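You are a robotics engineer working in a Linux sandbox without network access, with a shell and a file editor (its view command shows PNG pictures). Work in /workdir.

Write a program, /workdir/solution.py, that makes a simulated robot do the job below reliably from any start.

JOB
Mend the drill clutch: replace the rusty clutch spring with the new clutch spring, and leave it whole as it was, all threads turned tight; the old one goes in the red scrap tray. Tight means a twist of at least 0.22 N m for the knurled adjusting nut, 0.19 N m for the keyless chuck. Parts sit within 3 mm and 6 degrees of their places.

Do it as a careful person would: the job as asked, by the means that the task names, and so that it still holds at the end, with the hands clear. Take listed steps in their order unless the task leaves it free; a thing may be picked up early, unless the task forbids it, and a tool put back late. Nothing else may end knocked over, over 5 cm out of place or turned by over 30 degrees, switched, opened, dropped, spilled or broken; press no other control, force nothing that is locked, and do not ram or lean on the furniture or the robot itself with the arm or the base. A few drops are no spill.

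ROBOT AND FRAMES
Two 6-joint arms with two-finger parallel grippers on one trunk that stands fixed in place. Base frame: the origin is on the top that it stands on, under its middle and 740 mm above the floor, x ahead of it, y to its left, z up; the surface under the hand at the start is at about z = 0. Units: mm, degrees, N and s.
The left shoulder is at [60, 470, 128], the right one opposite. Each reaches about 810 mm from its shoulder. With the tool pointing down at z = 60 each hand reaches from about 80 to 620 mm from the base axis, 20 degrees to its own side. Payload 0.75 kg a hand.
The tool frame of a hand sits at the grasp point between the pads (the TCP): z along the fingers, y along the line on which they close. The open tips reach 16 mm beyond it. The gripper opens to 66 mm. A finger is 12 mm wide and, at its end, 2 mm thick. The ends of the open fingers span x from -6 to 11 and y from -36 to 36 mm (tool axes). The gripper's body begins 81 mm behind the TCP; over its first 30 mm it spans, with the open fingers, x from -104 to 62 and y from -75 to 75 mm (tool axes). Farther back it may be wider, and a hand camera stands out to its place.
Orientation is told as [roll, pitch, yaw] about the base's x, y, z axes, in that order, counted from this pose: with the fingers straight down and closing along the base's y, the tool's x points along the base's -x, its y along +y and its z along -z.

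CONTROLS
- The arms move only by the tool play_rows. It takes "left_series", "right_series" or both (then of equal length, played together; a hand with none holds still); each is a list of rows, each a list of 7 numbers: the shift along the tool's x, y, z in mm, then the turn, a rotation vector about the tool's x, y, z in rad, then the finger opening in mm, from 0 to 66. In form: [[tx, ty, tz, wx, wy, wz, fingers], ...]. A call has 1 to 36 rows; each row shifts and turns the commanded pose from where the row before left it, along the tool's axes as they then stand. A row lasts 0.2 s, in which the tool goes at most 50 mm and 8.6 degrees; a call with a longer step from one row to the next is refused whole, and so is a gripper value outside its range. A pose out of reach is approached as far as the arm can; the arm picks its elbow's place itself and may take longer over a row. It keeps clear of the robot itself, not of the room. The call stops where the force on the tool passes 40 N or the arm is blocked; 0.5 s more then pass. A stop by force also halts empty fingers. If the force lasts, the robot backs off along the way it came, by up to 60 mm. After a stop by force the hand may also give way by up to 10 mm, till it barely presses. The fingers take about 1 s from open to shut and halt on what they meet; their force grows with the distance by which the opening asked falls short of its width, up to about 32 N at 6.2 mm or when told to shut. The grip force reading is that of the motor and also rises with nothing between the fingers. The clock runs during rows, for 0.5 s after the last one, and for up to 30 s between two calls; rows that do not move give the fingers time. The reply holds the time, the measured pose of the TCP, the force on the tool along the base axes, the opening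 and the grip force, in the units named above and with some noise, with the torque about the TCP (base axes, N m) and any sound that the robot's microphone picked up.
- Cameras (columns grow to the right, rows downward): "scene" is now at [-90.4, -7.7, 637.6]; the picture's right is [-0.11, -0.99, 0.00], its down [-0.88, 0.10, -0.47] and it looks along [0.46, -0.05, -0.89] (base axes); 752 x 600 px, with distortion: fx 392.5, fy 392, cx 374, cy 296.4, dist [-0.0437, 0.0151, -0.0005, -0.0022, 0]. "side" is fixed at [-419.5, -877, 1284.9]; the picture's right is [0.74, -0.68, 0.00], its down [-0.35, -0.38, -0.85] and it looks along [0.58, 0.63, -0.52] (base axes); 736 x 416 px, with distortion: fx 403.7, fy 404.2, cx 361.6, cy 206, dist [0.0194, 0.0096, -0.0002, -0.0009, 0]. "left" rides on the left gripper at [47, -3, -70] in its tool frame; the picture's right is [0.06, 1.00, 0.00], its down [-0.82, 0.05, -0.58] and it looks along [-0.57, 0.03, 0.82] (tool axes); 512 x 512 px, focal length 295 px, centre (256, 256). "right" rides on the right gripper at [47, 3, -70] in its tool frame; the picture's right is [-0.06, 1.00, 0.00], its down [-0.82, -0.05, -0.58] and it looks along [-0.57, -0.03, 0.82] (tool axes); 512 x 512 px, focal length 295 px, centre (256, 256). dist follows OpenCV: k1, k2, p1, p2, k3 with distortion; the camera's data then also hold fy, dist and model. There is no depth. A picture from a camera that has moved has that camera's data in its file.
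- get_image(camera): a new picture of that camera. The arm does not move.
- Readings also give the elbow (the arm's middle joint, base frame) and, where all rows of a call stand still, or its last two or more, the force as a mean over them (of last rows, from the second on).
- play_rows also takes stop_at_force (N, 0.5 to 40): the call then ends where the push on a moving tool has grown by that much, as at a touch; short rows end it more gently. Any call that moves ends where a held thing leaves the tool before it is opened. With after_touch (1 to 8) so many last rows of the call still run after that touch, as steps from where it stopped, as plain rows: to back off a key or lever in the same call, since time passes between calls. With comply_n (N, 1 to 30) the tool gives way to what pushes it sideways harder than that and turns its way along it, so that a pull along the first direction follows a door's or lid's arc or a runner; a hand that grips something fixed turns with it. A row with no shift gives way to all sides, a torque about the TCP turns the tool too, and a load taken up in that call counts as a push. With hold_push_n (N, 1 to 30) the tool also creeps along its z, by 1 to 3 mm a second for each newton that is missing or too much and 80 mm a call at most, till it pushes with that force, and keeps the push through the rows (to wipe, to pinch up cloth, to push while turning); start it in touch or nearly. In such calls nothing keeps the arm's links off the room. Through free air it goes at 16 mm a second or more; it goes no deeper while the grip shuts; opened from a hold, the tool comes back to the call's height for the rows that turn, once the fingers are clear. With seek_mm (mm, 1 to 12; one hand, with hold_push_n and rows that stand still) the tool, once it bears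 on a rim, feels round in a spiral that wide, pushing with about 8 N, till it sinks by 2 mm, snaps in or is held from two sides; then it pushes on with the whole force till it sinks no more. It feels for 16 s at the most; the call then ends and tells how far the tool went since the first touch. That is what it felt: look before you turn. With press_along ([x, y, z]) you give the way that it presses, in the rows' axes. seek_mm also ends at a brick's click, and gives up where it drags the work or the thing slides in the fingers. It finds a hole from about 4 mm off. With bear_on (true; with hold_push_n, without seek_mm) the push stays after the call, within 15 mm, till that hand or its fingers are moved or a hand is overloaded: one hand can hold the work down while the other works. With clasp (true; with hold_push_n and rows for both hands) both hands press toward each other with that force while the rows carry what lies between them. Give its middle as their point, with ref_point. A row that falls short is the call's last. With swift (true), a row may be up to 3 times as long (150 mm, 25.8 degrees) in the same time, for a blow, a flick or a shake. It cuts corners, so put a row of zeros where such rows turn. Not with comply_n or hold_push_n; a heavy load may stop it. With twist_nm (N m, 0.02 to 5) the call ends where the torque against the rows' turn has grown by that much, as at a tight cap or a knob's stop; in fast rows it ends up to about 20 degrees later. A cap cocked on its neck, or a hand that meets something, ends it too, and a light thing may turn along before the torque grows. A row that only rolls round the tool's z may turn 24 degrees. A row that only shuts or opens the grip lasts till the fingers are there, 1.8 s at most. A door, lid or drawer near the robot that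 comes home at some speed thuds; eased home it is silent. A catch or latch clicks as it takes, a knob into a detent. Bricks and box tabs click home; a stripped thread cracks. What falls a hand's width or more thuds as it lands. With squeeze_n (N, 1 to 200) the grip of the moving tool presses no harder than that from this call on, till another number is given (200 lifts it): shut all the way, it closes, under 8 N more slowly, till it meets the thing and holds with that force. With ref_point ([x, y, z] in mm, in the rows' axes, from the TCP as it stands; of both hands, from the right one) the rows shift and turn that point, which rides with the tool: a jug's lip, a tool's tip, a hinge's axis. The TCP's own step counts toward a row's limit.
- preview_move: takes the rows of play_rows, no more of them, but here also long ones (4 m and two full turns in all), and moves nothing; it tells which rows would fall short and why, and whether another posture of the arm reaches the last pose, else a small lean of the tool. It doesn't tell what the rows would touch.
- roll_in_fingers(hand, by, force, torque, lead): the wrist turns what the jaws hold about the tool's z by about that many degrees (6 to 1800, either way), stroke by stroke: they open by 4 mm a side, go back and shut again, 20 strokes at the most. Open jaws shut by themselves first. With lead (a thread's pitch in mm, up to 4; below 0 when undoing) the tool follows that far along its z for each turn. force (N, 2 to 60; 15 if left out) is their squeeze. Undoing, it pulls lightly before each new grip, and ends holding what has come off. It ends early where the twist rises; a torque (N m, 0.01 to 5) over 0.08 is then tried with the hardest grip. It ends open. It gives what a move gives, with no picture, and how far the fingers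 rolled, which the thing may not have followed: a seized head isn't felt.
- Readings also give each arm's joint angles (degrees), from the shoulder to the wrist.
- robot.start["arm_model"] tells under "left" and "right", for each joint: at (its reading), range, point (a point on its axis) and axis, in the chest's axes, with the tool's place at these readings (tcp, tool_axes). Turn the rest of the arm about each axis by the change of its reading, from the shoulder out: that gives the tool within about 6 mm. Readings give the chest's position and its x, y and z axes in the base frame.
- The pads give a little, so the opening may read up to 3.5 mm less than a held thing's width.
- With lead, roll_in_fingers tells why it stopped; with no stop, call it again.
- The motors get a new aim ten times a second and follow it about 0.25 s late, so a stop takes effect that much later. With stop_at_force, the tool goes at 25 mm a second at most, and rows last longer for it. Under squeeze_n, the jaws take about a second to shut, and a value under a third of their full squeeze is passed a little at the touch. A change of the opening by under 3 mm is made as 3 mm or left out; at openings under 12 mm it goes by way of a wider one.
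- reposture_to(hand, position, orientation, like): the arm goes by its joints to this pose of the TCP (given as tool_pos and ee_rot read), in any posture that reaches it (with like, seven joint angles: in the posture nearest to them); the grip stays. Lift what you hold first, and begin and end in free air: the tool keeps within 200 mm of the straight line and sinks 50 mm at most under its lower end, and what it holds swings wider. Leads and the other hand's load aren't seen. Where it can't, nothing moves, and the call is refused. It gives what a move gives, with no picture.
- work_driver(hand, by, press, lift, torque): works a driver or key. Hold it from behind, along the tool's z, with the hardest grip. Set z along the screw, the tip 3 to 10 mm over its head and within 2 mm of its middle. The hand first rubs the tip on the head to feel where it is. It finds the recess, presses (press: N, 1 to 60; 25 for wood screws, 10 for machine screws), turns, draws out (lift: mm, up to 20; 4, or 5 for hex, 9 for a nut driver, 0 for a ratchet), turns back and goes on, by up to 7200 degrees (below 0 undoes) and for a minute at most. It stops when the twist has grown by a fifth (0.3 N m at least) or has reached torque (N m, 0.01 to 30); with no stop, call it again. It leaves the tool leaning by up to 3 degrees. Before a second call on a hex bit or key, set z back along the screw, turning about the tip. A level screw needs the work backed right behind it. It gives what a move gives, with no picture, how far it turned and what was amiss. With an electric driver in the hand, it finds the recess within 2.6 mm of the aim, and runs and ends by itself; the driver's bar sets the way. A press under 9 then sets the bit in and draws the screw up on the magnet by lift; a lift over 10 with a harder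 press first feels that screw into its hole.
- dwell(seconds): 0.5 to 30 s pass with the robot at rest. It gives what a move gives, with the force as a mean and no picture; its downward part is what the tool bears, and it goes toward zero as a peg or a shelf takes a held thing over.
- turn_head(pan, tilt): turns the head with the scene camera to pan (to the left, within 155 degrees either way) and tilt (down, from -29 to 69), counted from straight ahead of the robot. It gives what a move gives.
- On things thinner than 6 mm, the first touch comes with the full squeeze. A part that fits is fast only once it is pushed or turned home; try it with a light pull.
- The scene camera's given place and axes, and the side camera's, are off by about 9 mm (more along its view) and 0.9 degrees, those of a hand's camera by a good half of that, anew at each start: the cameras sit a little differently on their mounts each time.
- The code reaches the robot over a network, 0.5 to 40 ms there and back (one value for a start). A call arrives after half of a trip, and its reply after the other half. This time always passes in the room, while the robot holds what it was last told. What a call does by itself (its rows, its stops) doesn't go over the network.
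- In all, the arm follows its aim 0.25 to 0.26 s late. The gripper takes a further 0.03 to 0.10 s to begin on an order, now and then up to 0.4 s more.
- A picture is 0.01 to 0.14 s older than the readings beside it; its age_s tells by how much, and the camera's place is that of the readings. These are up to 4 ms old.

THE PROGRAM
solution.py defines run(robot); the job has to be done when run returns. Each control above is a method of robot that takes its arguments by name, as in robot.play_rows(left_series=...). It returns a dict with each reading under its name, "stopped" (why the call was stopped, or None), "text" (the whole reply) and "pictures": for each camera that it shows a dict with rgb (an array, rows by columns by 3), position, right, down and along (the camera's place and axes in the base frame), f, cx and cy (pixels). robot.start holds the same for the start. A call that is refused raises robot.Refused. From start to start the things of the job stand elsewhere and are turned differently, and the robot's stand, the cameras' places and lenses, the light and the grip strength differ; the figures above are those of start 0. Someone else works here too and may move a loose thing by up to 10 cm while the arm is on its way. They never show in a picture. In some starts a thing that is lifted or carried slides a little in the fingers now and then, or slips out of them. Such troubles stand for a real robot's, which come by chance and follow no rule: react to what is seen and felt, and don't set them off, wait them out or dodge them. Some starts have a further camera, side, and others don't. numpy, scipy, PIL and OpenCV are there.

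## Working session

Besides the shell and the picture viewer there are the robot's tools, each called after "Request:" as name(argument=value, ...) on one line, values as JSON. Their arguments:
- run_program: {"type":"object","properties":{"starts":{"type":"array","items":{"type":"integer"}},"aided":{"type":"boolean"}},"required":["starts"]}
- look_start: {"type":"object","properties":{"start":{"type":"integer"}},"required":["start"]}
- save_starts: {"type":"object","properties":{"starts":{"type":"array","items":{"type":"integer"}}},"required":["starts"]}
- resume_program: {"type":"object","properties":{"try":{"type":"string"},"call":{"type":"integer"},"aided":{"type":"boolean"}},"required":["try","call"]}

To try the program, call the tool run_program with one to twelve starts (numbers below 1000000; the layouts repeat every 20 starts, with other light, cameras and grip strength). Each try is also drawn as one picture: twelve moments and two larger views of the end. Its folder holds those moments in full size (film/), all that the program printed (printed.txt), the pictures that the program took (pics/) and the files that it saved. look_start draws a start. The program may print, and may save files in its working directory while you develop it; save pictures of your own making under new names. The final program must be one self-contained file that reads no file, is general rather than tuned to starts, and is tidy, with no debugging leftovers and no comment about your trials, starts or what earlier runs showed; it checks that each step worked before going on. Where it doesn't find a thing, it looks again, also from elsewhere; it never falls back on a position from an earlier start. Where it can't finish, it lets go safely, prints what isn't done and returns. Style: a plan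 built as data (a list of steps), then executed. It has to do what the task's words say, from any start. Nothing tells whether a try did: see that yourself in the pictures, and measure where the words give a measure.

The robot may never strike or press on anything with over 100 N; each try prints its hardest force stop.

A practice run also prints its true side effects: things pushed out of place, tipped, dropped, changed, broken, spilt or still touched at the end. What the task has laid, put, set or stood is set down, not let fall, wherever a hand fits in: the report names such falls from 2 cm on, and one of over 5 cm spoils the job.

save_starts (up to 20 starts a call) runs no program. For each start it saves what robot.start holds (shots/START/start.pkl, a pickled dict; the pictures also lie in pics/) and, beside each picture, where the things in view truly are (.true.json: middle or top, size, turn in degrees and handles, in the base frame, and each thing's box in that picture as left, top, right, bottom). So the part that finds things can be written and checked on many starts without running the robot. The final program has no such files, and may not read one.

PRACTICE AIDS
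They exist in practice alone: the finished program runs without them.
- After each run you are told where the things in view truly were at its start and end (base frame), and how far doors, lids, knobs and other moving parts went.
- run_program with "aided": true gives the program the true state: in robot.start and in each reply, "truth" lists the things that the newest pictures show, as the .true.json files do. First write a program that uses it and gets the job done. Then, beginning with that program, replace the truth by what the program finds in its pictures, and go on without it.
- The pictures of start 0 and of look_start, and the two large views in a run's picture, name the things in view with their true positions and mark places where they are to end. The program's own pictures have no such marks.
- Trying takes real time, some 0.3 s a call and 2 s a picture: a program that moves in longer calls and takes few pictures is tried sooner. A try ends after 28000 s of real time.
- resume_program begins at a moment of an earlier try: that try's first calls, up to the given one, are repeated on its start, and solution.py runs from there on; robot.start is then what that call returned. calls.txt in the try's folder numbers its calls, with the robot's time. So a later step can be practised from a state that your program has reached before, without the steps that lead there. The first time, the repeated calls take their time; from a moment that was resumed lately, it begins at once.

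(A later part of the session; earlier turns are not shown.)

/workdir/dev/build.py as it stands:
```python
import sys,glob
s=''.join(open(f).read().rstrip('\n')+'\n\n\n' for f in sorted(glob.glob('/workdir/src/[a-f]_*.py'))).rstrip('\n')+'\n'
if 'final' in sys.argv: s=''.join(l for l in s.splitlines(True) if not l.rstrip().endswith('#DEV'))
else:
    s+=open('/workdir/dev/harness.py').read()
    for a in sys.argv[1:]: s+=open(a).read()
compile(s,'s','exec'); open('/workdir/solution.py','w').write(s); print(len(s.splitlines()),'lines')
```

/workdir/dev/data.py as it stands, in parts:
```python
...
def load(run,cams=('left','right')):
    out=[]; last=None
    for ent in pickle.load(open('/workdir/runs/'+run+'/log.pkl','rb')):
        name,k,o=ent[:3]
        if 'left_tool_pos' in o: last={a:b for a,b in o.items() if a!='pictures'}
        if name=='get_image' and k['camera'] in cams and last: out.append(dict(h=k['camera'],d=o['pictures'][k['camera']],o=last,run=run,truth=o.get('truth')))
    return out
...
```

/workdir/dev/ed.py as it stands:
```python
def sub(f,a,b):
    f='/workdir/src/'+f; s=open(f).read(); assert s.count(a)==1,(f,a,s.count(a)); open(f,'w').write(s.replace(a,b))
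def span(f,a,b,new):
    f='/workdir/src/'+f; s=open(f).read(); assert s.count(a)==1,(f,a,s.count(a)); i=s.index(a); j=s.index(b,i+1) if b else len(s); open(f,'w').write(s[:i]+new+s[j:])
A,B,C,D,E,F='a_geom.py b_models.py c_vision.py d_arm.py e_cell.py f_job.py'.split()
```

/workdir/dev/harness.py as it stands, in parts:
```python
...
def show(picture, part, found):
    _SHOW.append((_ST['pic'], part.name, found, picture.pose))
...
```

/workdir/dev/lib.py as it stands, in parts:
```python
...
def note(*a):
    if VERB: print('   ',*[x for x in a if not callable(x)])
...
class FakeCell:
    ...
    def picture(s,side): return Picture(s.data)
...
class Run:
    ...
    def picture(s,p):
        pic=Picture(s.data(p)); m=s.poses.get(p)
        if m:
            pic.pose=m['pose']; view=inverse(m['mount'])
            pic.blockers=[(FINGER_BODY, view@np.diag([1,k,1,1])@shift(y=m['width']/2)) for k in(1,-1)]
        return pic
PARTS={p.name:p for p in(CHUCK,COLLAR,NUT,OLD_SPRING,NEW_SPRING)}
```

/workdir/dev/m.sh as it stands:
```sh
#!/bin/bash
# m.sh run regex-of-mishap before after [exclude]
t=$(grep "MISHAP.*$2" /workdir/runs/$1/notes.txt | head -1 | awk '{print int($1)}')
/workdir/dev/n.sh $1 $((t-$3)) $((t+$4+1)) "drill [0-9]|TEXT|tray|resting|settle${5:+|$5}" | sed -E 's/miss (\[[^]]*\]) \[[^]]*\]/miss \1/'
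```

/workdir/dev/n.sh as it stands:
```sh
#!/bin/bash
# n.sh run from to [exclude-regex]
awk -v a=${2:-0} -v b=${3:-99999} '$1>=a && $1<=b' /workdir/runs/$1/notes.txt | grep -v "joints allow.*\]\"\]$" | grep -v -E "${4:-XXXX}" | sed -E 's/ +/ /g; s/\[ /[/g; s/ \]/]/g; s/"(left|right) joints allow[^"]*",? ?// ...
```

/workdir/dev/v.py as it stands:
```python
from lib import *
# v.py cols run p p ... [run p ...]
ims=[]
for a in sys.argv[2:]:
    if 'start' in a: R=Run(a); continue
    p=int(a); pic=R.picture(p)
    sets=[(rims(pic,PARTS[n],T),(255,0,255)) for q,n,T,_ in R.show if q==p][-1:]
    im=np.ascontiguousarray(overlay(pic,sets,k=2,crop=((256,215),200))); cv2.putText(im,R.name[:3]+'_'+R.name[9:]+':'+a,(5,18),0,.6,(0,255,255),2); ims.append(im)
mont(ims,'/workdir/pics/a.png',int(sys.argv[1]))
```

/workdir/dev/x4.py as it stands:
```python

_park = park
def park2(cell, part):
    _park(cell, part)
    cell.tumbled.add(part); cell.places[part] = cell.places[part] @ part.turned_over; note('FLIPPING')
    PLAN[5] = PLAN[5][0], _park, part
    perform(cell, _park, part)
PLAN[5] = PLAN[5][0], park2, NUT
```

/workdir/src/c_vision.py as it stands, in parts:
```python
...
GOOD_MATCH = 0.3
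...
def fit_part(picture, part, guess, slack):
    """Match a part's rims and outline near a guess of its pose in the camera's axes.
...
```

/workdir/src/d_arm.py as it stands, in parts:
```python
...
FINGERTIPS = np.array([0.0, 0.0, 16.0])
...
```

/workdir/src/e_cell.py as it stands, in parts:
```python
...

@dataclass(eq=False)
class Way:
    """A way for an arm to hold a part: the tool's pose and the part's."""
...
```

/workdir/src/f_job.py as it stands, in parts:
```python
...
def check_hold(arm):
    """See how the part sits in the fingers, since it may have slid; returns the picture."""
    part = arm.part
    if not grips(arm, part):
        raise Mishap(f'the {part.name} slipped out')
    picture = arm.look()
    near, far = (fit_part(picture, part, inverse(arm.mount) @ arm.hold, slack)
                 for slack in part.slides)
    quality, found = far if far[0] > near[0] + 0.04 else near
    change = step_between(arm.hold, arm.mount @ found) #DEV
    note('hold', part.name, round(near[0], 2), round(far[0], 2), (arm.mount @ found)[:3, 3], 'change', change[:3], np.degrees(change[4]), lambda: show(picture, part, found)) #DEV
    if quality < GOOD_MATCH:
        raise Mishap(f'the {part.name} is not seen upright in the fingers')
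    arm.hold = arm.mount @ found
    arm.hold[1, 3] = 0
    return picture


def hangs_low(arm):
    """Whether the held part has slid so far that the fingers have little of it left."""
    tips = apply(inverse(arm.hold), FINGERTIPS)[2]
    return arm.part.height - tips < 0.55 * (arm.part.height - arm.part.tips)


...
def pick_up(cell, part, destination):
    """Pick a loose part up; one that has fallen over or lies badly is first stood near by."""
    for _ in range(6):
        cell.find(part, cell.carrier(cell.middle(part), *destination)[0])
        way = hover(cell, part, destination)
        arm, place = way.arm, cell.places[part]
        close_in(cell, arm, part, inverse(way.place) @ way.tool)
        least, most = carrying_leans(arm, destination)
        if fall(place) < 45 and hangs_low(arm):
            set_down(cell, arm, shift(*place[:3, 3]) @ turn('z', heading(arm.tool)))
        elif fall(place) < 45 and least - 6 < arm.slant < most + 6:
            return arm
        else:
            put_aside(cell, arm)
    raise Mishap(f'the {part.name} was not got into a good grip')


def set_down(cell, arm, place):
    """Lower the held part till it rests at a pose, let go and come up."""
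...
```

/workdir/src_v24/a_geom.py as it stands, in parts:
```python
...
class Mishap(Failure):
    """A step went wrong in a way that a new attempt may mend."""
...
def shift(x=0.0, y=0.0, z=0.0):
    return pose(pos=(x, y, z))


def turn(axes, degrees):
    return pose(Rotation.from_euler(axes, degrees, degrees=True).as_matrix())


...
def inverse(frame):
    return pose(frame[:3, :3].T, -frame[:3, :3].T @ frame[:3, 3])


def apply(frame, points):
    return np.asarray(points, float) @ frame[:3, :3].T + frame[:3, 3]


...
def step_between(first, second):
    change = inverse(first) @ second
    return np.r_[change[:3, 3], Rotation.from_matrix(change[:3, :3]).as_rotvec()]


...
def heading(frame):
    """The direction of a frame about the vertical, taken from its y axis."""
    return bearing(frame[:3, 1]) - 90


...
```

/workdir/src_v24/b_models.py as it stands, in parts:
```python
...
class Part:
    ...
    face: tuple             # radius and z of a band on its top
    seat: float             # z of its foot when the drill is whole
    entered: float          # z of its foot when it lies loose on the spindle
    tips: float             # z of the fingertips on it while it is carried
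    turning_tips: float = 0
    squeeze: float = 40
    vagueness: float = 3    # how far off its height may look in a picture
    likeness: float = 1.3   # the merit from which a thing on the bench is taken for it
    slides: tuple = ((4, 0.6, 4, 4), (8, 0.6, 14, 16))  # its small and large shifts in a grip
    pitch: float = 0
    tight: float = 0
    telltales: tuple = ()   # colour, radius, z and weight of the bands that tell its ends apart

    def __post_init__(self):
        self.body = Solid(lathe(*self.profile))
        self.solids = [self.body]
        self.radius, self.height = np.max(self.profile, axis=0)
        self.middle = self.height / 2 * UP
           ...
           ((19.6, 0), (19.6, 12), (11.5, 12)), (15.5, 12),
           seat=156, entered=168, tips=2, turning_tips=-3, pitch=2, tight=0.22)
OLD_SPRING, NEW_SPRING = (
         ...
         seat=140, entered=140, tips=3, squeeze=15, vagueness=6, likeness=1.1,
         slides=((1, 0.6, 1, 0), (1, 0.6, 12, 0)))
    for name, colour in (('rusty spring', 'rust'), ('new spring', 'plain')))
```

```bash
cd /workdir; W=170 bash dev/m.sh 044_start77 'force on the tool' 22 6 | tail -22; echo; grep -E "MISHAP|roomiest|found|hold" runs/044_start71/notes.txt | awk '$1>380 && $1<720' | sed -E 's/ +/ /g' | cut -c1-130 | head -60
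```

```text
 279.3 c172 p34 fingers 0 38.80 [231.7 50.3 164.]
 283.2 c173 p34 roll left 160.08 159.80 [232.3 50.6 165.1] [-0. -0. 0.1 0.1 -0. 0.3] w 38.80 T 0.01
 284.1 c174 p34 fingers 59.60 59.80 [232.1 50.5 165.2]
 286.5 c175 p34 roll left 0 0.30 [231.7 51.1 165.5] [-0. 0. 0. -0.1 -0.2 -0.3] w 59.80 T 0.00
 287.2 c176 p34 move left 1 [233.4 47.1 169.8] miss [-0.1 -0. -0.2]
 287.2 c177 p35 match adjusting nut 0.65 [232.2 49.9 168.] [232.7 49.4 166.7]
 289.8 c179 p35 fingers 0 39.10 [233. 47.3 170.7]
 290.9 c180 p35 roll left 31.57 31.10 [231.8 49.4 168.] [-0.1 0.2 -0.1 0. 0.1 0.5] w 39.10 T -0.01
 292.3 c181 p35 move left 4 [233. 50.5 176.8] miss [0.7 0.6 -3.2]
 293.8 c182 p35 move left 5 [231.8 49.7 195.5] miss [-0.5 -0.2 0.5]
 293.8 c183 p36 hold adjusting nut 0.66 0.67 [2.4 -0. 19.] change [0.3 -0. -0.3] -0.04
 297.5 c184 p36 move left 13 [179.1 211.7 131.6] miss [-0.9 1.7 -1.]
 299.4 c185 p36 move left 7 [178. 221.9 136.2] miss [1.3 0.3 -2.9] stopped in row 7 (left hand): the force on the tool passed its limit at 40 N (the r
 299.4 c185 p36 MISHAP the left arm was stopped: stopped in row 7 (left hand): the force on the tool passed its limit at 40 N (the readings are from after the stop); the 
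 299.4 c185 p36 ===== set the nut aside
 299.4 c185 p36 roomiest left -8.66 2.90 [181.2 237.9 3.] roll 0.00 lean 0.01 fall 0.00
 304.6 c187 p36 move left 17 [180.2 241.5 44.4] miss [0.2 1.5 -0.6]
 304.6 c188 p37 hold adjusting nut 0.71 0.71 [2. -0.2 19.4] change [0.5 -0.2 -0.4] -1.29

 386.0 c235 p49 found adjusting nut 1.90 [321.9 281.6 6. ] 0.00 0.00
 386.0 c235 p49 roomiest left 17.51 2.93 [327.8 281. 5.7] roll 30.23 lean 32.00 fall 0.00
 392.9 c237 p50 found adjusting nut 1.85 [319.4 281.6 6. ] 0.00 0.00
 400.1 c246 p53 hold adjusting nut 0.58 0.58 [ 6.9 0.3 19.7] change [ 2. 0.3 -1.3] -0.61
 415.2 c255 p55 found adjusting nut 1.91 [318.9 282.4 6. ] 0.00 0.00
 415.2 c255 p55 roomiest left 17.48 2.93 [324.8 281.8 5.7] roll 30.23 lean 32.00 fall 0.00
 422.1 c257 p56 found adjusting nut 1.84 [317.9 282.4 6. ] 0.00 0.00
 432.0 c269 p59 hold adjusting nut 0.59 0.58 [ 8.5 0.1 18.6] change [ 2.7 0.1 -0.7] -0.60
 445.8 c278 p61 found adjusting nut 1.89 [318.7 281.1 6. ] 0.00 0.00
 445.8 c278 p61 roomiest left 17.49 2.93 [324.6 280.5 5.7] roll 30.23 lean 32.00 fall 0.00
 452.6 c280 p62 found adjusting nut 1.87 [317.7 281.1 6. ] 0.00 0.00
 460.7 c289 p65 hold adjusting nut 0.59 0.58 [ 8.9 0.2 18.9] change [ 2.2 0.2 -0.3] -0.67
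 475.9 c298 p67 found adjusting nut 1.91 [316.8 281.5 6. ] 0.00 0.00
 475.9 c298 p67 roomiest left 17.47 2.93 [322.7 280.9 5.7] roll 30.23 lean 32.00 fall 0.00
 482.7 c300 p68 found adjusting nut 1.82 [315.8 281.5 6. ] 0.00 0.00
 491.4 c310 p71 hold adjusting nut 0.62 0.61 [ 7.3 0.2 19.5] change [ 1.1 0.2 -0.7] -0.62
 505.7 c319 p73 found adjusting nut 1.90 [313.8 283. 6. ] 0.00 0.00
 505.7 c319 p73 roomiest left 17.44 2.93 [319.7 282.4 5.7] roll 30.23 lean 32.00 fall 0.00
 512.7 c321 p74 found adjusting nut 1.86 [312.8 283. 6. ] 0.00 0.00
 521.1 c331 p77 hold adjusting nut 0.62 0.62 [ 9.2 0.1 20.2] change [ 0.3 0.1 -2. ] 0.00
 528.7 c337 p78 MISHAP the adjusting nut was not got into a good grip
 535.9 c340 p79 found adjusting nut 1.89 [311. 284.2 6. ] 0.00 0.00
 535.9 c340 p79 roomiest left 17.41 2.93 [316.9 283.5 5.7] roll 30.24 lean 32.00 fall 0.00
 542.7 c342 p80 found adjusting nut 1.87 [310.3 284.2 6. ] 0.00 0.00
 551.5 c352 p83 hold adjusting nut 0.63 0.63 [ 7. 0.1 19.7] change [ 1. 0.1 -1. ] -0.62
 566.8 c361 p85 found adjusting nut 1.88 [309. 284.8 6. ] 0.00 0.00
 566.8 c361 p85 roomiest left 17.39 2.93 [314.9 284.1 5.7] roll 30.24 lean 32.00 fall 0.00
 573.8 c363 p86 found adjusting nut 1.86 [308. 283.3 6. ] 0.00 0.00
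 582.5 c373 p89 hold adjusting nut 0.65 0.64 [ 7.4 0.2 19.6] change [ 1.3 0.2 -0.7] -0.62
 595.7 c382 p91 found adjusting nut 1.90 [307.5 282.8 6. ] 0.00 0.00
 595.7 c382 p91 roomiest left 17.39 2.93 [313.4 282.1 5.7] roll 30.24 lean 32.00 fall 0.00
 602.6 c384 p92 found adjusting nut 1.88 [306.5 282.8 6. ] 0.00 0.00
 612.1 c395 p95 hold adjusting nut 0.65 0.65 [ 7.9 0.3 19.1] change [ 1.1 0.3 -0.4] -0.05
 626.7 c404 p97 found adjusting nut 1.89 [305.6 283.4 6. ] 0.00 0.00
 626.7 c404 p97 roomiest left 18.87 1.91 [311.1 285.7 5.7] roll 60.41 lean 32.00 fall 0.00
 634.4 c406 p98 found adjusting nut 1.86 [304.6 281.9 6. ] 0.00 0.00
 641.8 c416 p101 hold adjusting nut 0.67 0.67 [ 8.3 0.5 20.8] change [ 3. 0.5 -1.9] -1.33
 655.7 c425 p103 found adjusting nut 1.84 [300.8 283. 6. ] 0.00 0.00
 655.7 c425 p103 roomiest left 18.84 2.07 [306.3 285.2 5.7] roll 60.42 lean 32.00 fall 0.00
 663.4 c427 p104 found adjusting nut 1.89 [300.3 282.5 6. ] 0.00 0.00
 670.0 c436 p107 hold adjusting nut 0.66 0.69 [ 7.4 0.1 19.5] change [ 1.7 0.1 -1. ] -0.61
 683.3 c445 p109 found adjusting nut 1.87 [296.9 282.1 6. ] 0.00 0.00
 683.3 c445 p109 roomiest left 10.51 1.66 [293.9 282.6 2. ] roll -149.71 lean -0.00 fall 0.00
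 690.3 c447 p110 found adjusting nut 1.80 [297.9 282.1 6. ] 0.00 0.00
 697.0 c456 p113 hold adjusting nut 0.68 0.68 [ 3.1 -0. 17.9] change [ 0.6 -0. -0.9] -1.33
 697.0 c456 p113 roomiest left 1.62 2.48 [151. 722.9 1.8] roll 0.00 lean -1.30 fall 0.00
 712.5 c459 p114 hold adjusting nut 0.64 0.65 [ 2.6 -0. 19.2] change [ 0.4 -0. -1.3] 0.08
```

```bash
cd /workdir; W=170 bash dev/n.sh 044_start73 120 200 "drill [0-9]|TEXT|tray|settle|spot|move" | head -40
```

```text
 120.2 c71 p15 fingers 66.00 65.80 [120.1 -184. 145.8]
 122.8 c72 p15 DROP chuck [120. -180. 0.]
 122.8 c72 p15 MISHAP test drop
 123.7 c73 p15 fingers 61.60 61.80 [120.1 -183.6 146.]
 124.6 c74 p15 fingers 66.00 65.80 [120.3 -183.3 146.1]
 127.0 c76 p16 resting chuck [1.14, 1.39, 1.15]
 127.0 c76 p16 found chuck 1.46 [121.4 -148.9 20.8] 90.00 88.00
 127.0 c76 p16 roomiest left 172.85 6.20 [121.3 -153.1 13.5] roll -7.71 lean 10.00 fall 90.00
 138.4 c79 p17 finger fix 95
 138.4 c79 p17 resting chuck [0.89, 1.43, 0.85]
 138.4 c79 p17 found chuck 1.63 [120.3 -142.2 20.8] 90.00 88.00
 139.8 c80 p17 fingers 61.60 62.00 [121.4 -153.5 67.1]
 140.6 c82 p18 finger fix 92
 140.6 c82 p18 match chuck 0.45 [119.2 -173.7 20.8] [119.4 -173.7 20.8]
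 142.4 c84 p19 match chuck 0.58 [119.4 -173.7 20.8] [120.6 -174.6 19.5]
 145.0 c86 p19 fingers 0 40.90 [121.7 -147. 11.6]
 146.4 c88 p20 hold chuck 0.51 0.51 [-28.4 0.1 13.6] change [-0.6 0.1 -0.] 0.66
 146.4 c88 p20 roomiest left 155.65 3.43 [301. 393.2 29.1] roll -88.42 lean -40.00 fall 39.42
 154.4 c90 p21 hold chuck 0.57 0.57 [-28.4 0.3 13.6] change [-0. 0.3 -0.] -0.00
 159.7 c94 p21 fingers 61.60 61.80 [300.9 394.1 29.9]
 162.4 c96 p21 fingers 66.00 65.80 [301.2 394. 112.8]
 167.0 c98 p22 resting chuck [0.82, 1.43, 0.92]
 167.0 c98 p22 found chuck 1.60 [314.3 411.2 20.8] 90.00 66.00
 167.0 c98 p22 roomiest left 10.27 1.24 [311.9 405.7 19.9] roll -102.41 lean 50.00 fall 90.00
 175.1 c100 p23 resting chuck [0.82, 1.34, 0.85]
 175.1 c100 p23 found chuck 1.54 [308.6 413.8 20.8] 90.00 62.00
 176.6 c101 p23 fingers 61.60 61.80 [306.6 409.6 58.6]
 177.3 c103 p24 match chuck 0.49 [295.8 385.1 20.8] [298.2 390.4 20.8]
 179.1 c106 p25 match chuck 0.52 [298.2 390.4 20.8] [298. 390.1 20.8]
 180.7 c108 p26 match chuck 0.71 [298. 390.1 20.8] [298. 388.8 18.8]
 182.8 c110 p26 fingers 0 40.70 [307.9 411.8 16.5]
 184.2 c112 p27 hold chuck 0.71 0.72 [-17.9 0.3 33.7] change [-0.1 0.3 -0.1] -0.61
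 184.2 c112 p27 roomiest left 0.03 3.05 [299.4 388.2 25.4] roll 88.13 lean -40.00 fall 0.86
 194.7 c115 p28 hold chuck 0.72 0.73 [-19.5 -0. 37.1] change [-1. -0. -3.6] 0.67
 199.1 c119 p28 fingers 61.60 61.60 [300.4 390. 28.1]
```

```bash
cd /workdir; W=170 bash dev/n.sh 044_start73 200 270 "drill [0-9]|TEXT|tray|settle|spot|move|finger fix" | head -40
```

```text
 201.0 c121 p29 match chuck 0.70 [300.8 391.5 0.3] [301. 392.4 0.3]
 202.8 c122 p29 fingers 66.00 65.60 [301.9 390.3 110.7]
 207.2 c124 p30 resting chuck [1.48, 0.98, 1.26]
 207.2 c124 p30 found chuck 1.68 [300.6 389.4 31.5] 0.00 0.00
 207.2 c124 p30 roomiest left 2.60 3.70 [303.5 388.5 14.] roll 0.00 lean -0.00 fall 0.00
 210.5 c126 p31 resting chuck [1.49, 0.85, 1.0]
 210.5 c126 p31 found chuck 1.69 [302.1 387.9 31.5] 0.00 0.00
 211.9 c127 p31 fingers 61.60 61.60 [302.3 390. 86.1]
 212.7 c129 p32 match chuck 0.58 [302.1 387.9 0.] [301.5 388.2 -0.]
 214.9 c131 p33 match chuck 0.59 [301.5 388.2 -0.] [301.5 388.2 0.3]
 217.5 c133 p33 fingers 0 40.60 [304.6 387. 14.5]
 219.4 c135 p34 hold chuck 0.21 0.25 [-5.7 -0. 44.1] change [9.1 -0. -13.9] -13.45
 219.4 c135 p34 MISHAP the chuck is not seen upright in the fingers
 219.4 c135 p34 ===== set the chuck aside
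 219.4 c135 p34 roomiest left -8.91 4.56 [272.8 328.2 14.2] roll 0.00 lean 0.03 fall 0.00
 224.0 c137 p35 hold chuck 0.22 0.29 [5. 0.3 47.2] change [-1.7 0.3 -17.] -1.75
 224.0 c137 p35 MISHAP the chuck is not seen upright in the fingers
 224.0 c137 p35 roomiest left -7.90 3.78 [303.2 389. 14.2] roll 0.00 lean 0.03 fall 0.00
 228.6 c139 p36 hold chuck 0.24 0.26 [-1.2 0.8 29.9] change [4.5 0.8 0.3] -3.35
 228.6 c139 p36 MISHAP the chuck is not seen upright in the fingers
 228.6 c139 p36 roomiest left -7.41 6.20 [273.3 329.8 14.2] roll 29.63 lean 0.03 fall 0.00
 234.0 c141 p37 hold chuck 0.26 0.27 [-1.1 0.8 33.4] change [4.4 0.8 -3.2] -1.33
 234.0 c141 p37 MISHAP the chuck is not seen upright in the fingers
 234.0 c141 p37 roomiest left -7.41 4.95 [271.5 327. 14.2] roll -29.63 lean 0.03 fall 0.00
 239.8 c143 p38 hold chuck 0.24 0.32 [4.5 -0.6 41.8] change [-1.1 -0.6 -11.6] -13.45
 246.9 c148 p38 fingers 61.60 61.60 [272.4 324.9 26.9]
 248.9 c150 p39 match chuck 0.65 [267.7 333.9 0.] [268.6 332.1 -0.]
 248.9 c150 p39 ===== pull the collar off and set it aside
 260.8 c156 p41 match collar 0.48 [283.9 -3.4 134.] [283.8 -3.3 134.]
 263.2 c158 p41 fingers 0 51.70 [284.9 -0.9 138.9]
 266.1 c160 p42 hold collar 0.62 0.62 [2.6 0. 21.3] change [-0. 0. -0.4] -0.14
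```

```bash
cd /workdir/dev; python3 v.py 4 044_start73 20 33 34 35 36 37 38 39; grep -h "hold chuck" ../runs/04[2-4]*/notes.txt | awk '{print $6}' | sort -n | awk '{a[NR]=$1} END{print NR, a[1],a[5],a[6],a[8],a[int(NR*.1)],a[int(NR*.25)],a[int(NR/2)],a[NR]}'
```

```text
133 0.21 0.26 0.37 0.49 0.53 0.57 0.60 0.74
```

View /workdir/pics/a.png

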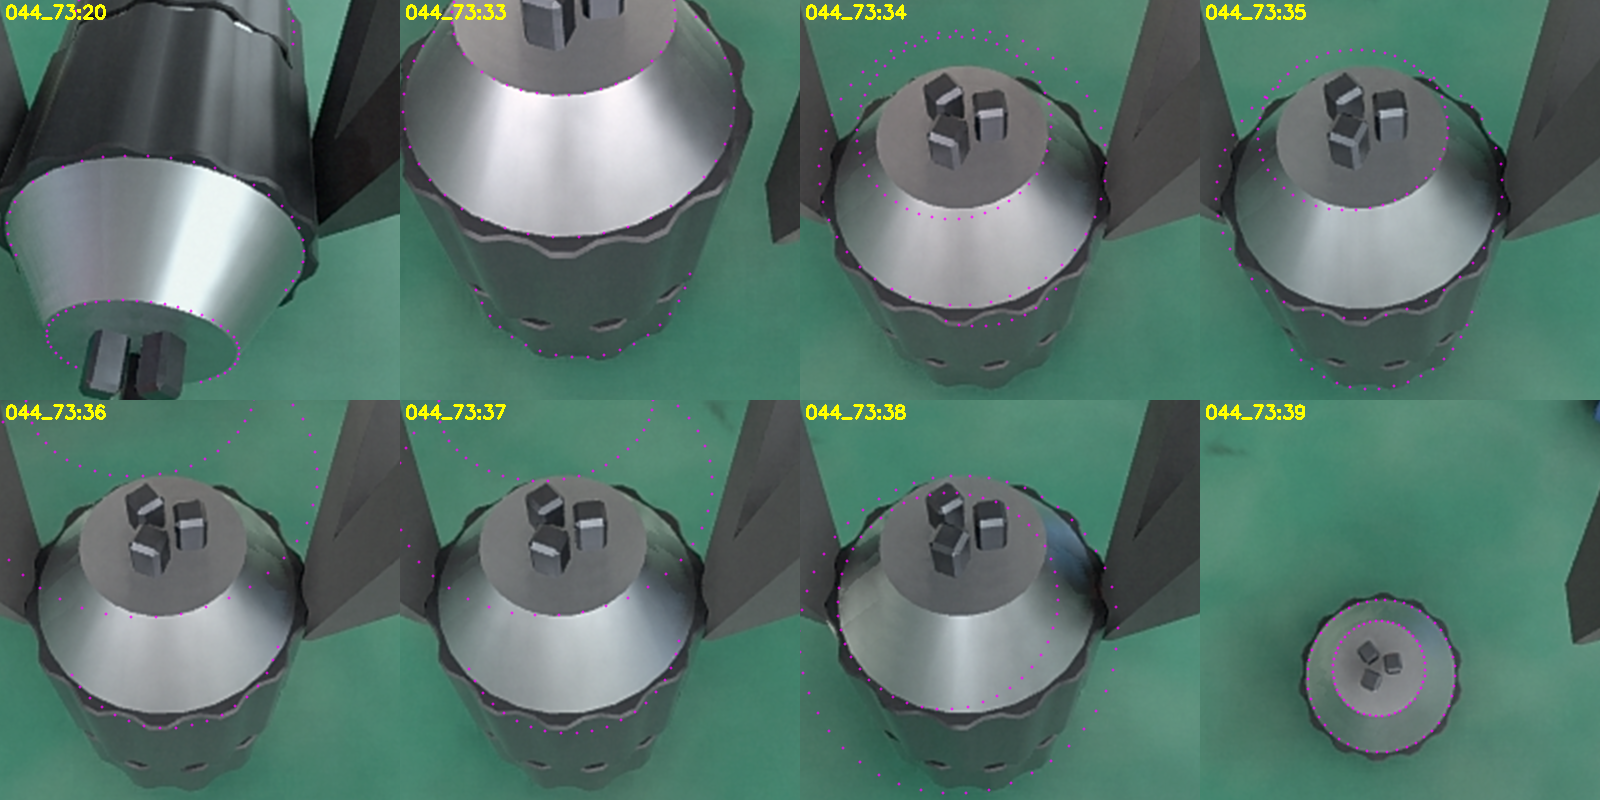

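```bash
cd /workdir; cat > dev/e61.py <<'E'
import sys; sys.path.insert(0,'/workdir/dev')
from ed import *
sub(B,"""    slides: tuple = ((4, 0.6, 4, 4), (8, 0.6, 14, 16))  # its small and large shifts in a grip
""","""    slides: tuple = SLIDES  # how it may shift in a grip: a drop, and the slack around that
""")
sub(B,"""@dataclass(eq=False)
class Part:""","""SLIDES = (0, (4, 0.6, 4, 4)), (0, (8, 0.6, 14, 16)), (22, (6, 0.6, 10, 12))


@dataclass(eq=False)
class Part:""")
sub(B,"slides=((1, 0.6, 1, 0), (1, 0.6, 12, 0)))","slides=((0, (1, 0.6, 1, 0)), (0, (1, 0.6, 12, 0))))")
sub(B,"turning_tips=-3, pitch=2, tight=0.22)","turning_tips=-3, slides=SLIDES[:2], pitch=2, tight=0.22)")
span(F,"    near, far = (fit_part(picture","    if quality < GOOD_MATCH:\n        raise Mishap(f'the {part.name} is not seen upright",'''    guess, quality, found = inverse(arm.mount) @ arm.hold, 0.0, None
    for drop, slack in part.slides:
        fit = fit_part(picture, part, guess @ shift(z=-drop), slack)
        note('hold?', round(fit[0], 2)) #DEV
        if found is None or fit[0] > quality + 0.04:
            quality, found = fit
    change = step_between(arm.hold, arm.mount @ found) #DEV
    note('hold', part.name, round(quality, 2), (arm.mount @ found)[:3, 3], 'change', change[:3], np.degrees(change[4]), lambda: show(picture, part, found)) #DEV
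''')
sub(F,"""    tips = apply(inverse(arm.hold), FINGERTIPS)[2]
""","""    tips = (FINGERTIPS[2] - arm.hold[2, 3]) / arm.hold[2, 2]
""")
sub(F,"""            set_down(cell, arm, shift(*place[:3, 3]) @ turn('z', heading(arm.tool)))
""","""            cell.failed.append(way)
            set_down(cell, arm, shift(*place[:3, 3]) @ turn('z', heading(arm.tool)))
""")
E
python3 dev/e61.py; cat > dev/an54.py <<'E'
from lib import *
import glob
for d in sorted(glob.glob('/workdir/runs/04[24]_start*')):
    R=Run(d.split('/')[-1]); out=[]
    for p,m in R.poses.items():
        if m['part'] in('chuck','collar') and any(q==p and n==m['part'] for q,n,T,_ in R.show):
            part=PARTS[m['part']]; pic=R.picture(p); g=inverse(m['mount'])@m['hold']
            f=[fit_part(pic,part,g@shift(z=-dr),sl) for dr,sl in part.slides]
            if f[2][0]>max(f[0][0],f[1][0])-0.1: out.append((p,part.name,[round(float(x[0]),2) for x in f],step_between(g,f[2][1]).round(1)[:3]))
    print(d[-11:],out)
E
cd dev; time python3 an54.py
```

```text
042_start41 []
042_start42 [(35, 'collar', [0.53, 0.63, 0.55], array([ -0.8,  -0.2, -11. ]))]
042_start44 []
042_start47 []
042_start49 []
042_start55 []
044_start60 [(20, 'chuck', [0.37, 0.37, 0.32], array([ -7.7,  -0. , -15.7]))]
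044_start61 []
044_start63 []
044_start65 []
044_start68 []
044_start71 []
044_start73 [(34, 'chuck', [0.21, 0.25, 0.6], array([ -0.9,   0. , -24. ])), (35, 'chuck', [0.22, 0.29, 0.59], array([ -0.7,   0. , -23.8])), (36, 'chuck', [0.24, 0.26, 0.61], array([ -0.2,   0. , -25.8])), (37, 'chuck', [0.26, 0.27, 0.59], array([ -0.2,   0. , -25.8])), (38, 'chuck', [0.24, 0.32, 0.57], array([  0. ,   0. , -26.2]))]
044_start77 []
real	1m28.531s
user	1m30.606s
sys	0m1.440s
```

```bash
cd /workdir; python3 dev/build.py final; python3 dev/names.py long; python3 dev/build.py dev/x4.py
```

```text
1789 lines
undefined {'part', 'self'} unused {'run'}
unused attrs {'__post_init__', '__init__'}
unknown attrs set()
long [228, 549, 580, 582, 619, 699, 880, 1055, 1146, 1175, 1493, 1593]
1866 lines
```

Request:
run_program(starts=[45,51,65,71,83,86])

```text
start 45: the program ran to its end; ended at 1009 s after 664 calls; force stops 0; side effects: none; picture: runs/045_start45/film.png
truly, at the start (base frame, mm): clutch spring middle [246.0, 335.0, 12.0], turned -105.0 degrees; clutch collar middle [180.0, 100.0, 154.0], turned -90.0 degrees; keyless chuck middle [180.0, 100.0, 206.0], turned -90.0 degrees; red scrap tray top [190.0, -100.0, 4.0], turned -90.0 degrees; leaflet middle [458.0, 399.0, 133.0], turned -95.0 degrees; spares tray middle [246.0, 335.0, 6.0], turned -105.0 degrees
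truly, at the end (base frame, mm): clutch spring middle [180.0, 101.0, 148.0], turned -173.0 degrees; clutch collar middle [180.0, 100.0, 154.0], turned -90.0 degrees; keyless chuck middle [180.0, 100.0, 206.0], turned 58.0 degrees; rusty clutch spring middle [191.0, -99.0, 12.0], turned -94.0 degrees; red scrap tray top [190.0, -100.0, 4.0], turned -90.0 degrees; leaflet middle [458.0, 399.0, 133.0], turned -95.0 degrees; spares tray middle [246.0, 335.0, 6.0], turned -105.0 degrees
Setback: the adjusting nut is no longer where it was.
Setback: the adjusting nut did not find its place on the spindle.
Setback: the left arm was stopped: stopped in row 5 (left hand): the held thing left the tool; the commanded pose is now the measured one.
Setback: the adjusting nut did not find its place on the spindle.
The new spring is in, the drill is whole and tight, and the old spring is scrapped.
clock 1009.4 calls 664 pics 143 cpu 71

start 51: the program ran to its end; ended at 708 s after 462 calls; force stops 1, the hardest at 45 N; side effects: none; picture: runs/045_start51/film.png
truly, at the start (base frame, mm): clutch spring middle [202.0, 289.0, 12.0], turned -97.0 degrees; clutch collar middle [180.0, 100.0, 154.0], turned -90.0 degrees; keyless chuck middle [180.0, 100.0, 206.0], turned -90.0 degrees; red scrap tray top [190.0, -100.0, 4.0], turned -90.0 degrees; leaflet middle [459.0, 392.0, 133.0], turned -94.0 degrees; spares tray middle [202.0, 289.0, 6.0], turned -97.0 degrees
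truly, at the end (base frame, mm): clutch spring middle [181.0, 101.0, 148.0], turned -152.0 degrees; knurled adjusting nut middle [305.0, 460.0, 6.0], turned 104.0 degrees; clutch collar middle [266.0, 662.0, 20.0], turned 27.0 degrees; keyless chuck middle [39.0, 213.0, 32.0], turned 44.0 degrees; rusty clutch spring middle [192.0, -98.0, 12.0], turned -94.0 degrees; red scrap tray top [190.0, -100.0, 4.0], turned -90.0 degrees; leaflet middle [459.0, 392.0, 133.0], turned -94.0 degrees; spares tray middle [202.0, 289.0, 6.0], turned -97.0 degrees
Setback: the adjusting nut is no longer where it was.
Setback: the left arm was stopped: stopped in row 5 (left hand): the held thing left the tool; the commanded pose is now the measured one.
Setback: the adjusting nut did not find its place on the spindle.
Setback: the left arm was stopped: stopped in row 4 (left hand): the held thing left the tool; the commanded pose is now the measured one.
Setback: the left arm was stopped: stopped in row 36 (left hand): the held thing left the tool; the commanded pose is now the measured one.
Setback: the adjusting nut did not find its place on the spindle.
Setback: the place for the adjusting nut is no longer free.
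Setback: the left arm does not reach [170.  96. 458.].
Setback: the left arm does not reach [170.  96. 458.].
Could not put the nut on: it went wrong again and again.
Not done: put the nut on; screw the nut tight; put the collar on; press the collar home; put the chuck on; screw the chuck tight.
Setback: the left arm was stopped: stopped in row 4 (left hand): the force on the tool passed its limit at 45 N (the readings are from after the stop); the commanded pose is now the measured one.
Setback: the adjusting nut slipped out.
clock 707.9 calls 462 pics 108 cpu 54

start 65: the program ran to its end; ended at 908 s after 611 calls; force stops 0; side effects: none; picture: runs/045_start65/film.png
truly, at the start (base frame, mm): clutch spring middle [246.0, 335.0, 12.0], turned -105.0 degrees; clutch collar middle [180.0, 100.0, 154.0], turned -90.0 degrees; keyless chuck middle [180.0, 100.0, 206.0], turned -90.0 degrees; red scrap tray top [190.0, -100.0, 4.0], turned -90.0 degrees; leaflet middle [458.0, 399.0, 133.0], turned -95.0 degrees; spares tray middle [246.0, 335.0, 6.0], turned -105.0 degrees
truly, at the end (base frame, mm): clutch spring middle [180.0, 101.0, 148.0], turned -172.0 degrees; clutch collar middle [180.0, 100.0, 154.0], turned -90.0 degrees; keyless chuck middle [180.0, 100.0, 206.0], turned 51.0 degrees; rusty clutch spring middle [191.0, -100.0, 12.0], turned -93.0 degrees; red scrap tray top [190.0, -100.0, 4.0], turned -90.0 degrees; leaflet middle [458.0, 399.0, 133.0], turned -95.0 degrees; spares tray middle [246.0, 335.0, 6.0], turned -105.0 degrees
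Setback: the left arm was stopped: stopped in row 4 (left hand): the held thing left the tool; the commanded pose is now the measured one.
Setback: the adjusting nut does not lie in its place on the spindle.
Setback: the adjusting nut did not find its place on the spindle.
The new spring is in, the drill is whole and tight, and the old spring is scrapped.
clock 907.7 calls 611 pics 127 cpu 60

start 71: the program ran to its end; ended at 1055 s after 698 calls; force stops 1, the hardest at 41 N; side effects: none; picture: runs/045_start71/film.png
truly, at the start (base frame, mm): clutch spring middle [202.0, 289.0, 12.0], turned -97.0 degrees; clutch collar middle [180.0, 100.0, 154.0], turned -90.0 degrees; keyless chuck middle [180.0, 100.0, 206.0], turned -90.0 degrees; red scrap tray top [190.0, -100.0, 4.0], turned -90.0 degrees; leaflet middle [459.0, 392.0, 133.0], turned -94.0 degrees; spares tray middle [202.0, 289.0, 6.0], turned -97.0 degrees
truly, at the end (base frame, mm): clutch spring middle [180.0, 101.0, 148.0], turned -132.0 degrees; clutch collar middle [180.0, 100.0, 154.0], turned -93.0 degrees; keyless chuck middle [180.0, 100.0, 206.0], turned 25.0 degrees; rusty clutch spring middle [191.0, -101.0, 12.0], turned -94.0 degrees; red scrap tray top [190.0, -100.0, 4.0], turned -90.0 degrees; leaflet middle [459.0, 392.0, 133.0], turned -94.0 degrees; spares tray middle [202.0, 289.0, 6.0], turned -97.0 degrees
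Setback: the left arm was stopped: stopped in row 4 (left hand): the held thing left the tool; the commanded pose is now the measured one.
Setback: the fingers slid off the adjusting nut.
Setback: the left arm was stopped: stopped in row 5 (left hand): the held thing left the tool; the commanded pose is now the measured one.
Setback: the adjusting nut did not find its place on the spindle.
Setback: the left arm was stopped: stopped in row 4 (left hand): the held thing left the tool; the commanded pose is now the measured one.
Setback: the adjusting nut did not find its place on the spindle.
Setback: the left arm was stopped: stopped in row 1 (left hand): the held thing left the tool; the commanded pose is now the measured one.
The new spring is in, the drill is whole and tight, and the old spring is scrapped.
clock 1054.6 calls 698 pics 143 cpu 70

start 83: the program ran to its end; ended at 805 s after 572 calls; force stops 0; side effects: none; picture: runs/045_start83/film.png
truly, at the start (base frame, mm): clutch spring middle [162.0, 99.0, 12.0], turned -98.0 degrees; clutch collar middle [180.0, -50.0, 154.0], turned -90.0 degrees; keyless chuck middle [180.0, -50.0, 206.0], turned -90.0 degrees; red scrap tray top [190.0, -250.0, 4.0], turned -90.0 degrees; scrap tray middle [190.0, -250.0, 13.0], turned -90.0 degrees; leaflet middle [523.0, 180.0, 133.0], turned -83.0 degrees
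truly, at the end (base frame, mm): clutch collar middle [180.0, -50.0, 154.0], turned -89.0 degrees; keyless chuck middle [180.0, -50.0, 206.0], turned 54.0 degrees; rusty clutch spring middle [188.0, -248.0, 12.0], turned -90.0 degrees; red scrap tray top [190.0, -250.0, 4.0], turned -90.0 degrees; scrap tray middle [190.0, -250.0, 13.0], turned -90.0 degrees; leaflet middle [523.0, 180.0, 133.0], turned -83.0 degrees
Setback: the adjusting nut did not find its place on the spindle.
The new spring is in, the drill is whole and tight, and the old spring is scrapped.
clock 805.1 calls 572 pics 116 cpu 57

start 86: the program ran to its end; ended at 813 s after 567 calls; force stops 0; side effects: none; picture: runs/045_start86/film.png
truly, at the start (base frame, mm): clutch spring middle [128.0, 177.0, 12.0], turned -117.0 degrees; clutch collar middle [130.0, -50.0, 154.0], turned -90.0 degrees; keyless chuck middle [130.0, -50.0, 206.0], turned -90.0 degrees; red scrap tray top [140.0, -250.0, 4.0], turned -90.0 degrees; leaflet middle [408.0, 240.0, 133.0], turned -106.0 degrees; scrap tray middle [140.0, -250.0, 13.0], turned -90.0 degrees
truly, at the end (base frame, mm): clutch spring middle [131.0, -49.0, 148.0], turned -154.0 degrees; clutch collar middle [130.0, -50.0, 154.0], turned -91.0 degrees; keyless chuck middle [130.0, -50.0, 206.0], turned 85.0 degrees; rusty clutch spring middle [140.0, -249.0, 12.0], turned -84.0 degrees; red scrap tray top [140.0, -250.0, 4.0], turned -90.0 degrees; leaflet middle [408.0, 240.0, 133.0], turned -106.0 degrees; scrap tray middle [140.0, -250.0, 13.0], turned -90.0 degrees
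Setback: the adjusting nut did not find its place on the spindle.
Setback: the chuck is no longer where it was.
The new spring is in, the drill is whole and tight, and the old spring is scrapped.
clock 813.4 calls 567 pics 116 cpu 57
```

```bash
cd /workdir; W=150 bash dev/n.sh 045_start51 480 710 "drill [0-9]|TEXT|tray|settle|spot|finger fix|resting|hold\?|fingers 66" | sed -E 's/miss (\[[^]]*\]) \[[^]]*\]/miss \1/' | tail -75
```

```text
 564.9 c372 p88 move left 37 [173. 95.8 197.9] miss [2.8 0.2 0.9]
 564.9 c373 p89 hold adjusting nut 0.60 [0.7 -0. 27.] change [0.1 -0. -9.7] -1.29
 566.2 c375 p90 hold adjusting nut 0.62 [1.3 -0. 26.4] change [-0.6 -0. 0.6] 1.89
 568.8 c377 p90 move left 4 [170.3 96.2 175.1] miss [0.1 0.6 1.1]
 570.4 c379 p90 move left 2 [170.8 96.2 164.9] miss [0.5 0.6 -1.1]
 571.2 c380 p90 move left 1 [170.7 96.4 161.6] miss [0.4 0.8 -1.4]
 573.1 c381 p90 move left 7 [170.6 96.6 191.3] miss [0.3 1. -3.7]
 573.8 c383 p91 hold adjusting nut 0.64 [0.8 -0. 27.] change [0.4 -0. -0.7] -0.00
 576.4 c385 p91 move left 4 [170.6 96. 171.6] miss [0.3 0.4 -2.4]
 579.2 c388 p91 move left 4 [170.8 95.5 163.9] miss [0.6 -0.1 -2.1]
 579.9 c389 p91 move left 1 [170.1 96.1 160.8] miss [-0.1 0.5 -2.2]
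 581.8 c390 p91 move left 7 [170.9 94.5 194.3] miss [0.6 -1.1 -0.7]
 581.8 c390 p91 roomiest left -3.98 8.35 [90.1 781. 11.] roll 0.00 lean -0.61 fall 0.00
 590.7 c391 p91 move left 37 [92.6 780.5 43.7] miss [2.6 0.5 -1.3] stopped in row 36 (left hand): the held thing left the tool; th
 590.7 c391 p91 MISHAP the left arm was stopped: stopped in row 36 (left hand): the held thing left the tool; the commanded pose is now the measured o
 592.2 c392 p91 fingers 59.60 59.50 [92.5 781.4 54.7]
 595.8 c395 p91 move left 8 [85.9 724.9 203.8] miss [-1.3 1.2 0.8]
 595.8 c396 p92 found adjusting nut 1.90 [93.1 776. 6.] 0.00 0.00
 595.8 c396 p92 roomiest left 4.59 7.31 [94.9 778.4 2.] roll -29.72 lean -0.00 fall 0.00
 599.5 c397 p92 move left 11 [97.7 779.5 36.8] miss [2.8 1. -0.2]
 599.5 c398 p93 found adjusting nut 1.86 [93.1 777.5 6.] 0.00 0.00
 601.2 c399 p93 fingers 59.60 59.80 [97.8 778.8 35.4]
 602.0 c401 p94 match adjusting nut 0.66 [93.1 777.5 0.] [93.1 776.8 0.]
 603.1 c402 p94 move left 2 [95.7 779.9 5.] miss [0.9 0.7 1.]
 603.1 c403 p95 match adjusting nut 0.63 [93.1 776.8 0.] [93.3 776.8 0.]
 605.1 c405 p95 fingers 0 38.80 [94.8 779.8 1.3]
 606.5 c406 p95 move left 4 [92.8 776.6 26.7] miss [-0.1 -0.5 1.7]
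 606.5 c407 p96 hold adjusting nut 0.65 [2.8 -0. 17.6] change [0.4 -0. -0.3] -0.57
 615.9 c409 p96 move left 39 [169.5 96.6 197.8] miss [-0.7 1. 0.8]
 615.9 c410 p97 hold adjusting nut 0.65 [3.2 -0. 19.] change [-0.4 -0. -1.4] 0.57
 617.8 c413 p98 hold adjusting nut 0.64 [3.4 -0. 18.8] change [-0.2 -0. 0.2] 0.58
 621.2 c416 p98 move left 4 [170.8 95.9 172.2] miss [0.6 0.3 -1.8]
 623.2 c418 p98 move left 4 [170.2 95.5 166.5] miss [-0.1 -0.1 0.5]
 624.0 c419 p98 move left 1 [170. 96.3 160.8] miss [-0.3 0.7 -2.2]
 626.0 c420 p98 move left 7 [170.3 94.8 193.5] miss [0. -0.8 -1.5]
 626.7 c422 p99 hold adjusting nut 0.63 [2.9 0.2 19.4] change [0.6 0.2 -0.6] -1.30
 629.4 c424 p99 move left 4 [170.3 96.5 173.6] miss [0.1 0.9 -0.4]
 631.0 c426 p99 move left 2 [170.2 96.6 166.1] miss [-0. 1. 0.1]
 631.8 c427 p99 move left 1 [170.2 95.8 159.7] miss [-0.1 0.2 -3.3]
 633.7 c428 p99 move left 7 [170. 94.5 195.7] miss [-0.2 -1.1 0.7]
 633.7 c428 p99 roomiest left -3.81 7.95 [29.7 782.9 3.4] roll 0.00 lean -0.55 fall 0.00
 644.6 c430 p99 move left 46 [29.6 779.5 43.9] miss [-0.4 -0.5 -1.1]
 644.6 c431 p100 hold adjusting nut 0.65 [3. -0. 26.1] change [-0.2 -0. -6.7] 0.14
 646.4 c432 p100 move left 4 [29.5 779.4 7.9] miss [-0.5 -0.6 -0.1]
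 647.8 c433 p100 move left 4 [29.9 777. 0.7] miss [-0.1 -3. 1.7]
 650.3 c435 p100 fingers 59.60 59.50 [29.4 780.6 10.4]
 651.6 c436 p100 move left 4 [28.8 780.6 42.8] miss [-0.6 -0. 0.4]
 651.6 c437 p101 match adjusting nut 0.68 [29.8 777.3 0.] [29.8 777.7 -0.]
 651.6 c437 p101 MISHAP the adjusting nut did not find its place on the spindle
 655.3 c439 p101 move left 10 [35.4 720.3 201.7] miss [-0.4 -0.7 -1.3]
 655.3 c440 p102 found adjusting nut 1.89 [29.8 777.2 6.] 180.00 0.00
 655.3 c440 p102 roomiest left 368.46 1.59 [33.6 781.8 9.1] roll -45.84 lean 50.00 fall 180.00
 663.8 c441 p102 move left 34 [33. 778.6 37.2] miss [-0.6 -3.2 0.2]
 663.8 c442 p103 found adjusting nut 1.82 [30.3 778.7 6.] 180.00 0.00
 664.9 c443 p103 fingers 59.60 59.80 [33.4 777.6 36.6]
 666.5 c446 p104 match adjusting nut 0.46 [30.3 778.7 12.] [30.2 779.8 12.]
 667.6 c447 p104 move left 2 [34.2 783.9 11.5] miss [0.2 -0.5 0.4]
 667.6 c448 p105 match adjusting nut 0.58 [30.2 779.8 12.] [29.3 778.1 13.3]
 669.7 c450 p105 fingers 0 38.50 [33.6 781.9 9.8]
 671.0 c451 p105 move left 4 [30.5 777.4 38.6] miss [0.4 -0.1 0.4]
 671.0 c452 p106 hold adjusting nut 0.63 [1.3 -0.2 9.4] change [0.3 -0.2 0.3] 0.67
 671.0 c452 p106 roomiest left 352.77 1.91 [120.5 782.7 14.] roll 0.00 lean -40.00 fall 89.24
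 682.4 c454 p106 move left 46 [122.1 784.5 63.6] miss [1. -1.4 -1.2]
 682.4 c455 p107 hold adjusting nut 0.63 [1. -0. 9.7] change [-0.4 -0. 0.] -1.20
 682.4 c455 p107 MISHAP the place for the adjusting nut is no longer free
 682.4 c455 p107 MISHAP the left arm does not reach [170. 96. 458.]
 682.4 c455 p107 MISHAP the left arm does not reach [170. 96. 458.]
 682.4 c455 p107 roomiest left 367.37 1.04 [299.5 417.3 14.4] roll -86.92 lean -40.00 fall 90.43
 685.0 c456 p107 move left 60 [120.7 774.2 8.] miss [-178.1 360.1 -56.9] stopped in row 4 (left hand): the force on the tool passe
 685.0 c456 p107 MISHAP the left arm was stopped: stopped in row 4 (left hand): the force on the tool passed its limit at 45 N (the readings are from 
 685.0 c456 p107 roomiest left 367.37 1.04 [299.5 417.3 14.4] roll -86.92 lean -40.00 fall 90.43
 698.3 c459 p107 move left 55 [298.3 414.8 63.7] miss [-0.5 0.7 -1.2]
 698.3 c459 p107 MISHAP the adjusting nut slipped out
 699.4 c460 p107 fingers 59.60 59.50 [299.1 418.3 58.2]
 707.9 c462 p107 move left 35 [305.1 467.6 310.2] miss [-0.3 -0.7 0.2]
```

```bash
cd /workdir; python3 - <<'E'
import pickle,cv2,numpy as np
np.set_printoptions(precision=2,suppress=True,linewidth=200)
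st,log,show,poses,bare=pickle.load(open('runs/045_start51/log.pkl','rb'))
pics=[o for n,k,o in log if n=='get_image']
ims=[cv2.imdecode(list(pics[p]['pictures'].values())[0]['rgb'],1)[...,::-1] for p in (102,107)]
b=cv2.resize(cv2.cvtColor((bare.reshape(101,161)[::-1,::-1]*255).astype(np.uint8),cv2.COLOR_GRAY2BGR),(816,512),interpolation=cv2.INTER_NEAREST)
cv2.imwrite('pics/a.png',np.hstack(ims+[b]))
n,k,o=log[455]; print(np.array(k['left_series'])[:8]); print(log[453][2]['left_joint angles'],o['left_joint angles'])
E
```

```text
[[-22.72   1.08  38.27   0.     0.07  -0.     0.  ]
 [-20.23   1.02  39.22   0.     0.07  -0.     0.  ]
 [-17.65   0.97  39.99   0.     0.07  -0.     0.  ]
 [-15.02   0.92  40.59   0.     0.07  -0.     0.  ]
 [-12.33   0.88  41.02   0.     0.07  -0.     0.  ]
 [ 15.93  -0.59 -21.7   -0.    -0.05   0.     0.  ]
 [ 14.94  -0.6  -22.37  -0.    -0.05   0.     0.  ]
 [ 13.91  -0.61 -23.    -0.    -0.05   0.     0.  ]]
[-81.0, 28.4, 0.0, 90.7, 1.3, 100.3, -1.2] [-80.9, 36.7, 0.0, 91.7, 1.5, 97.2, -1.0]
```

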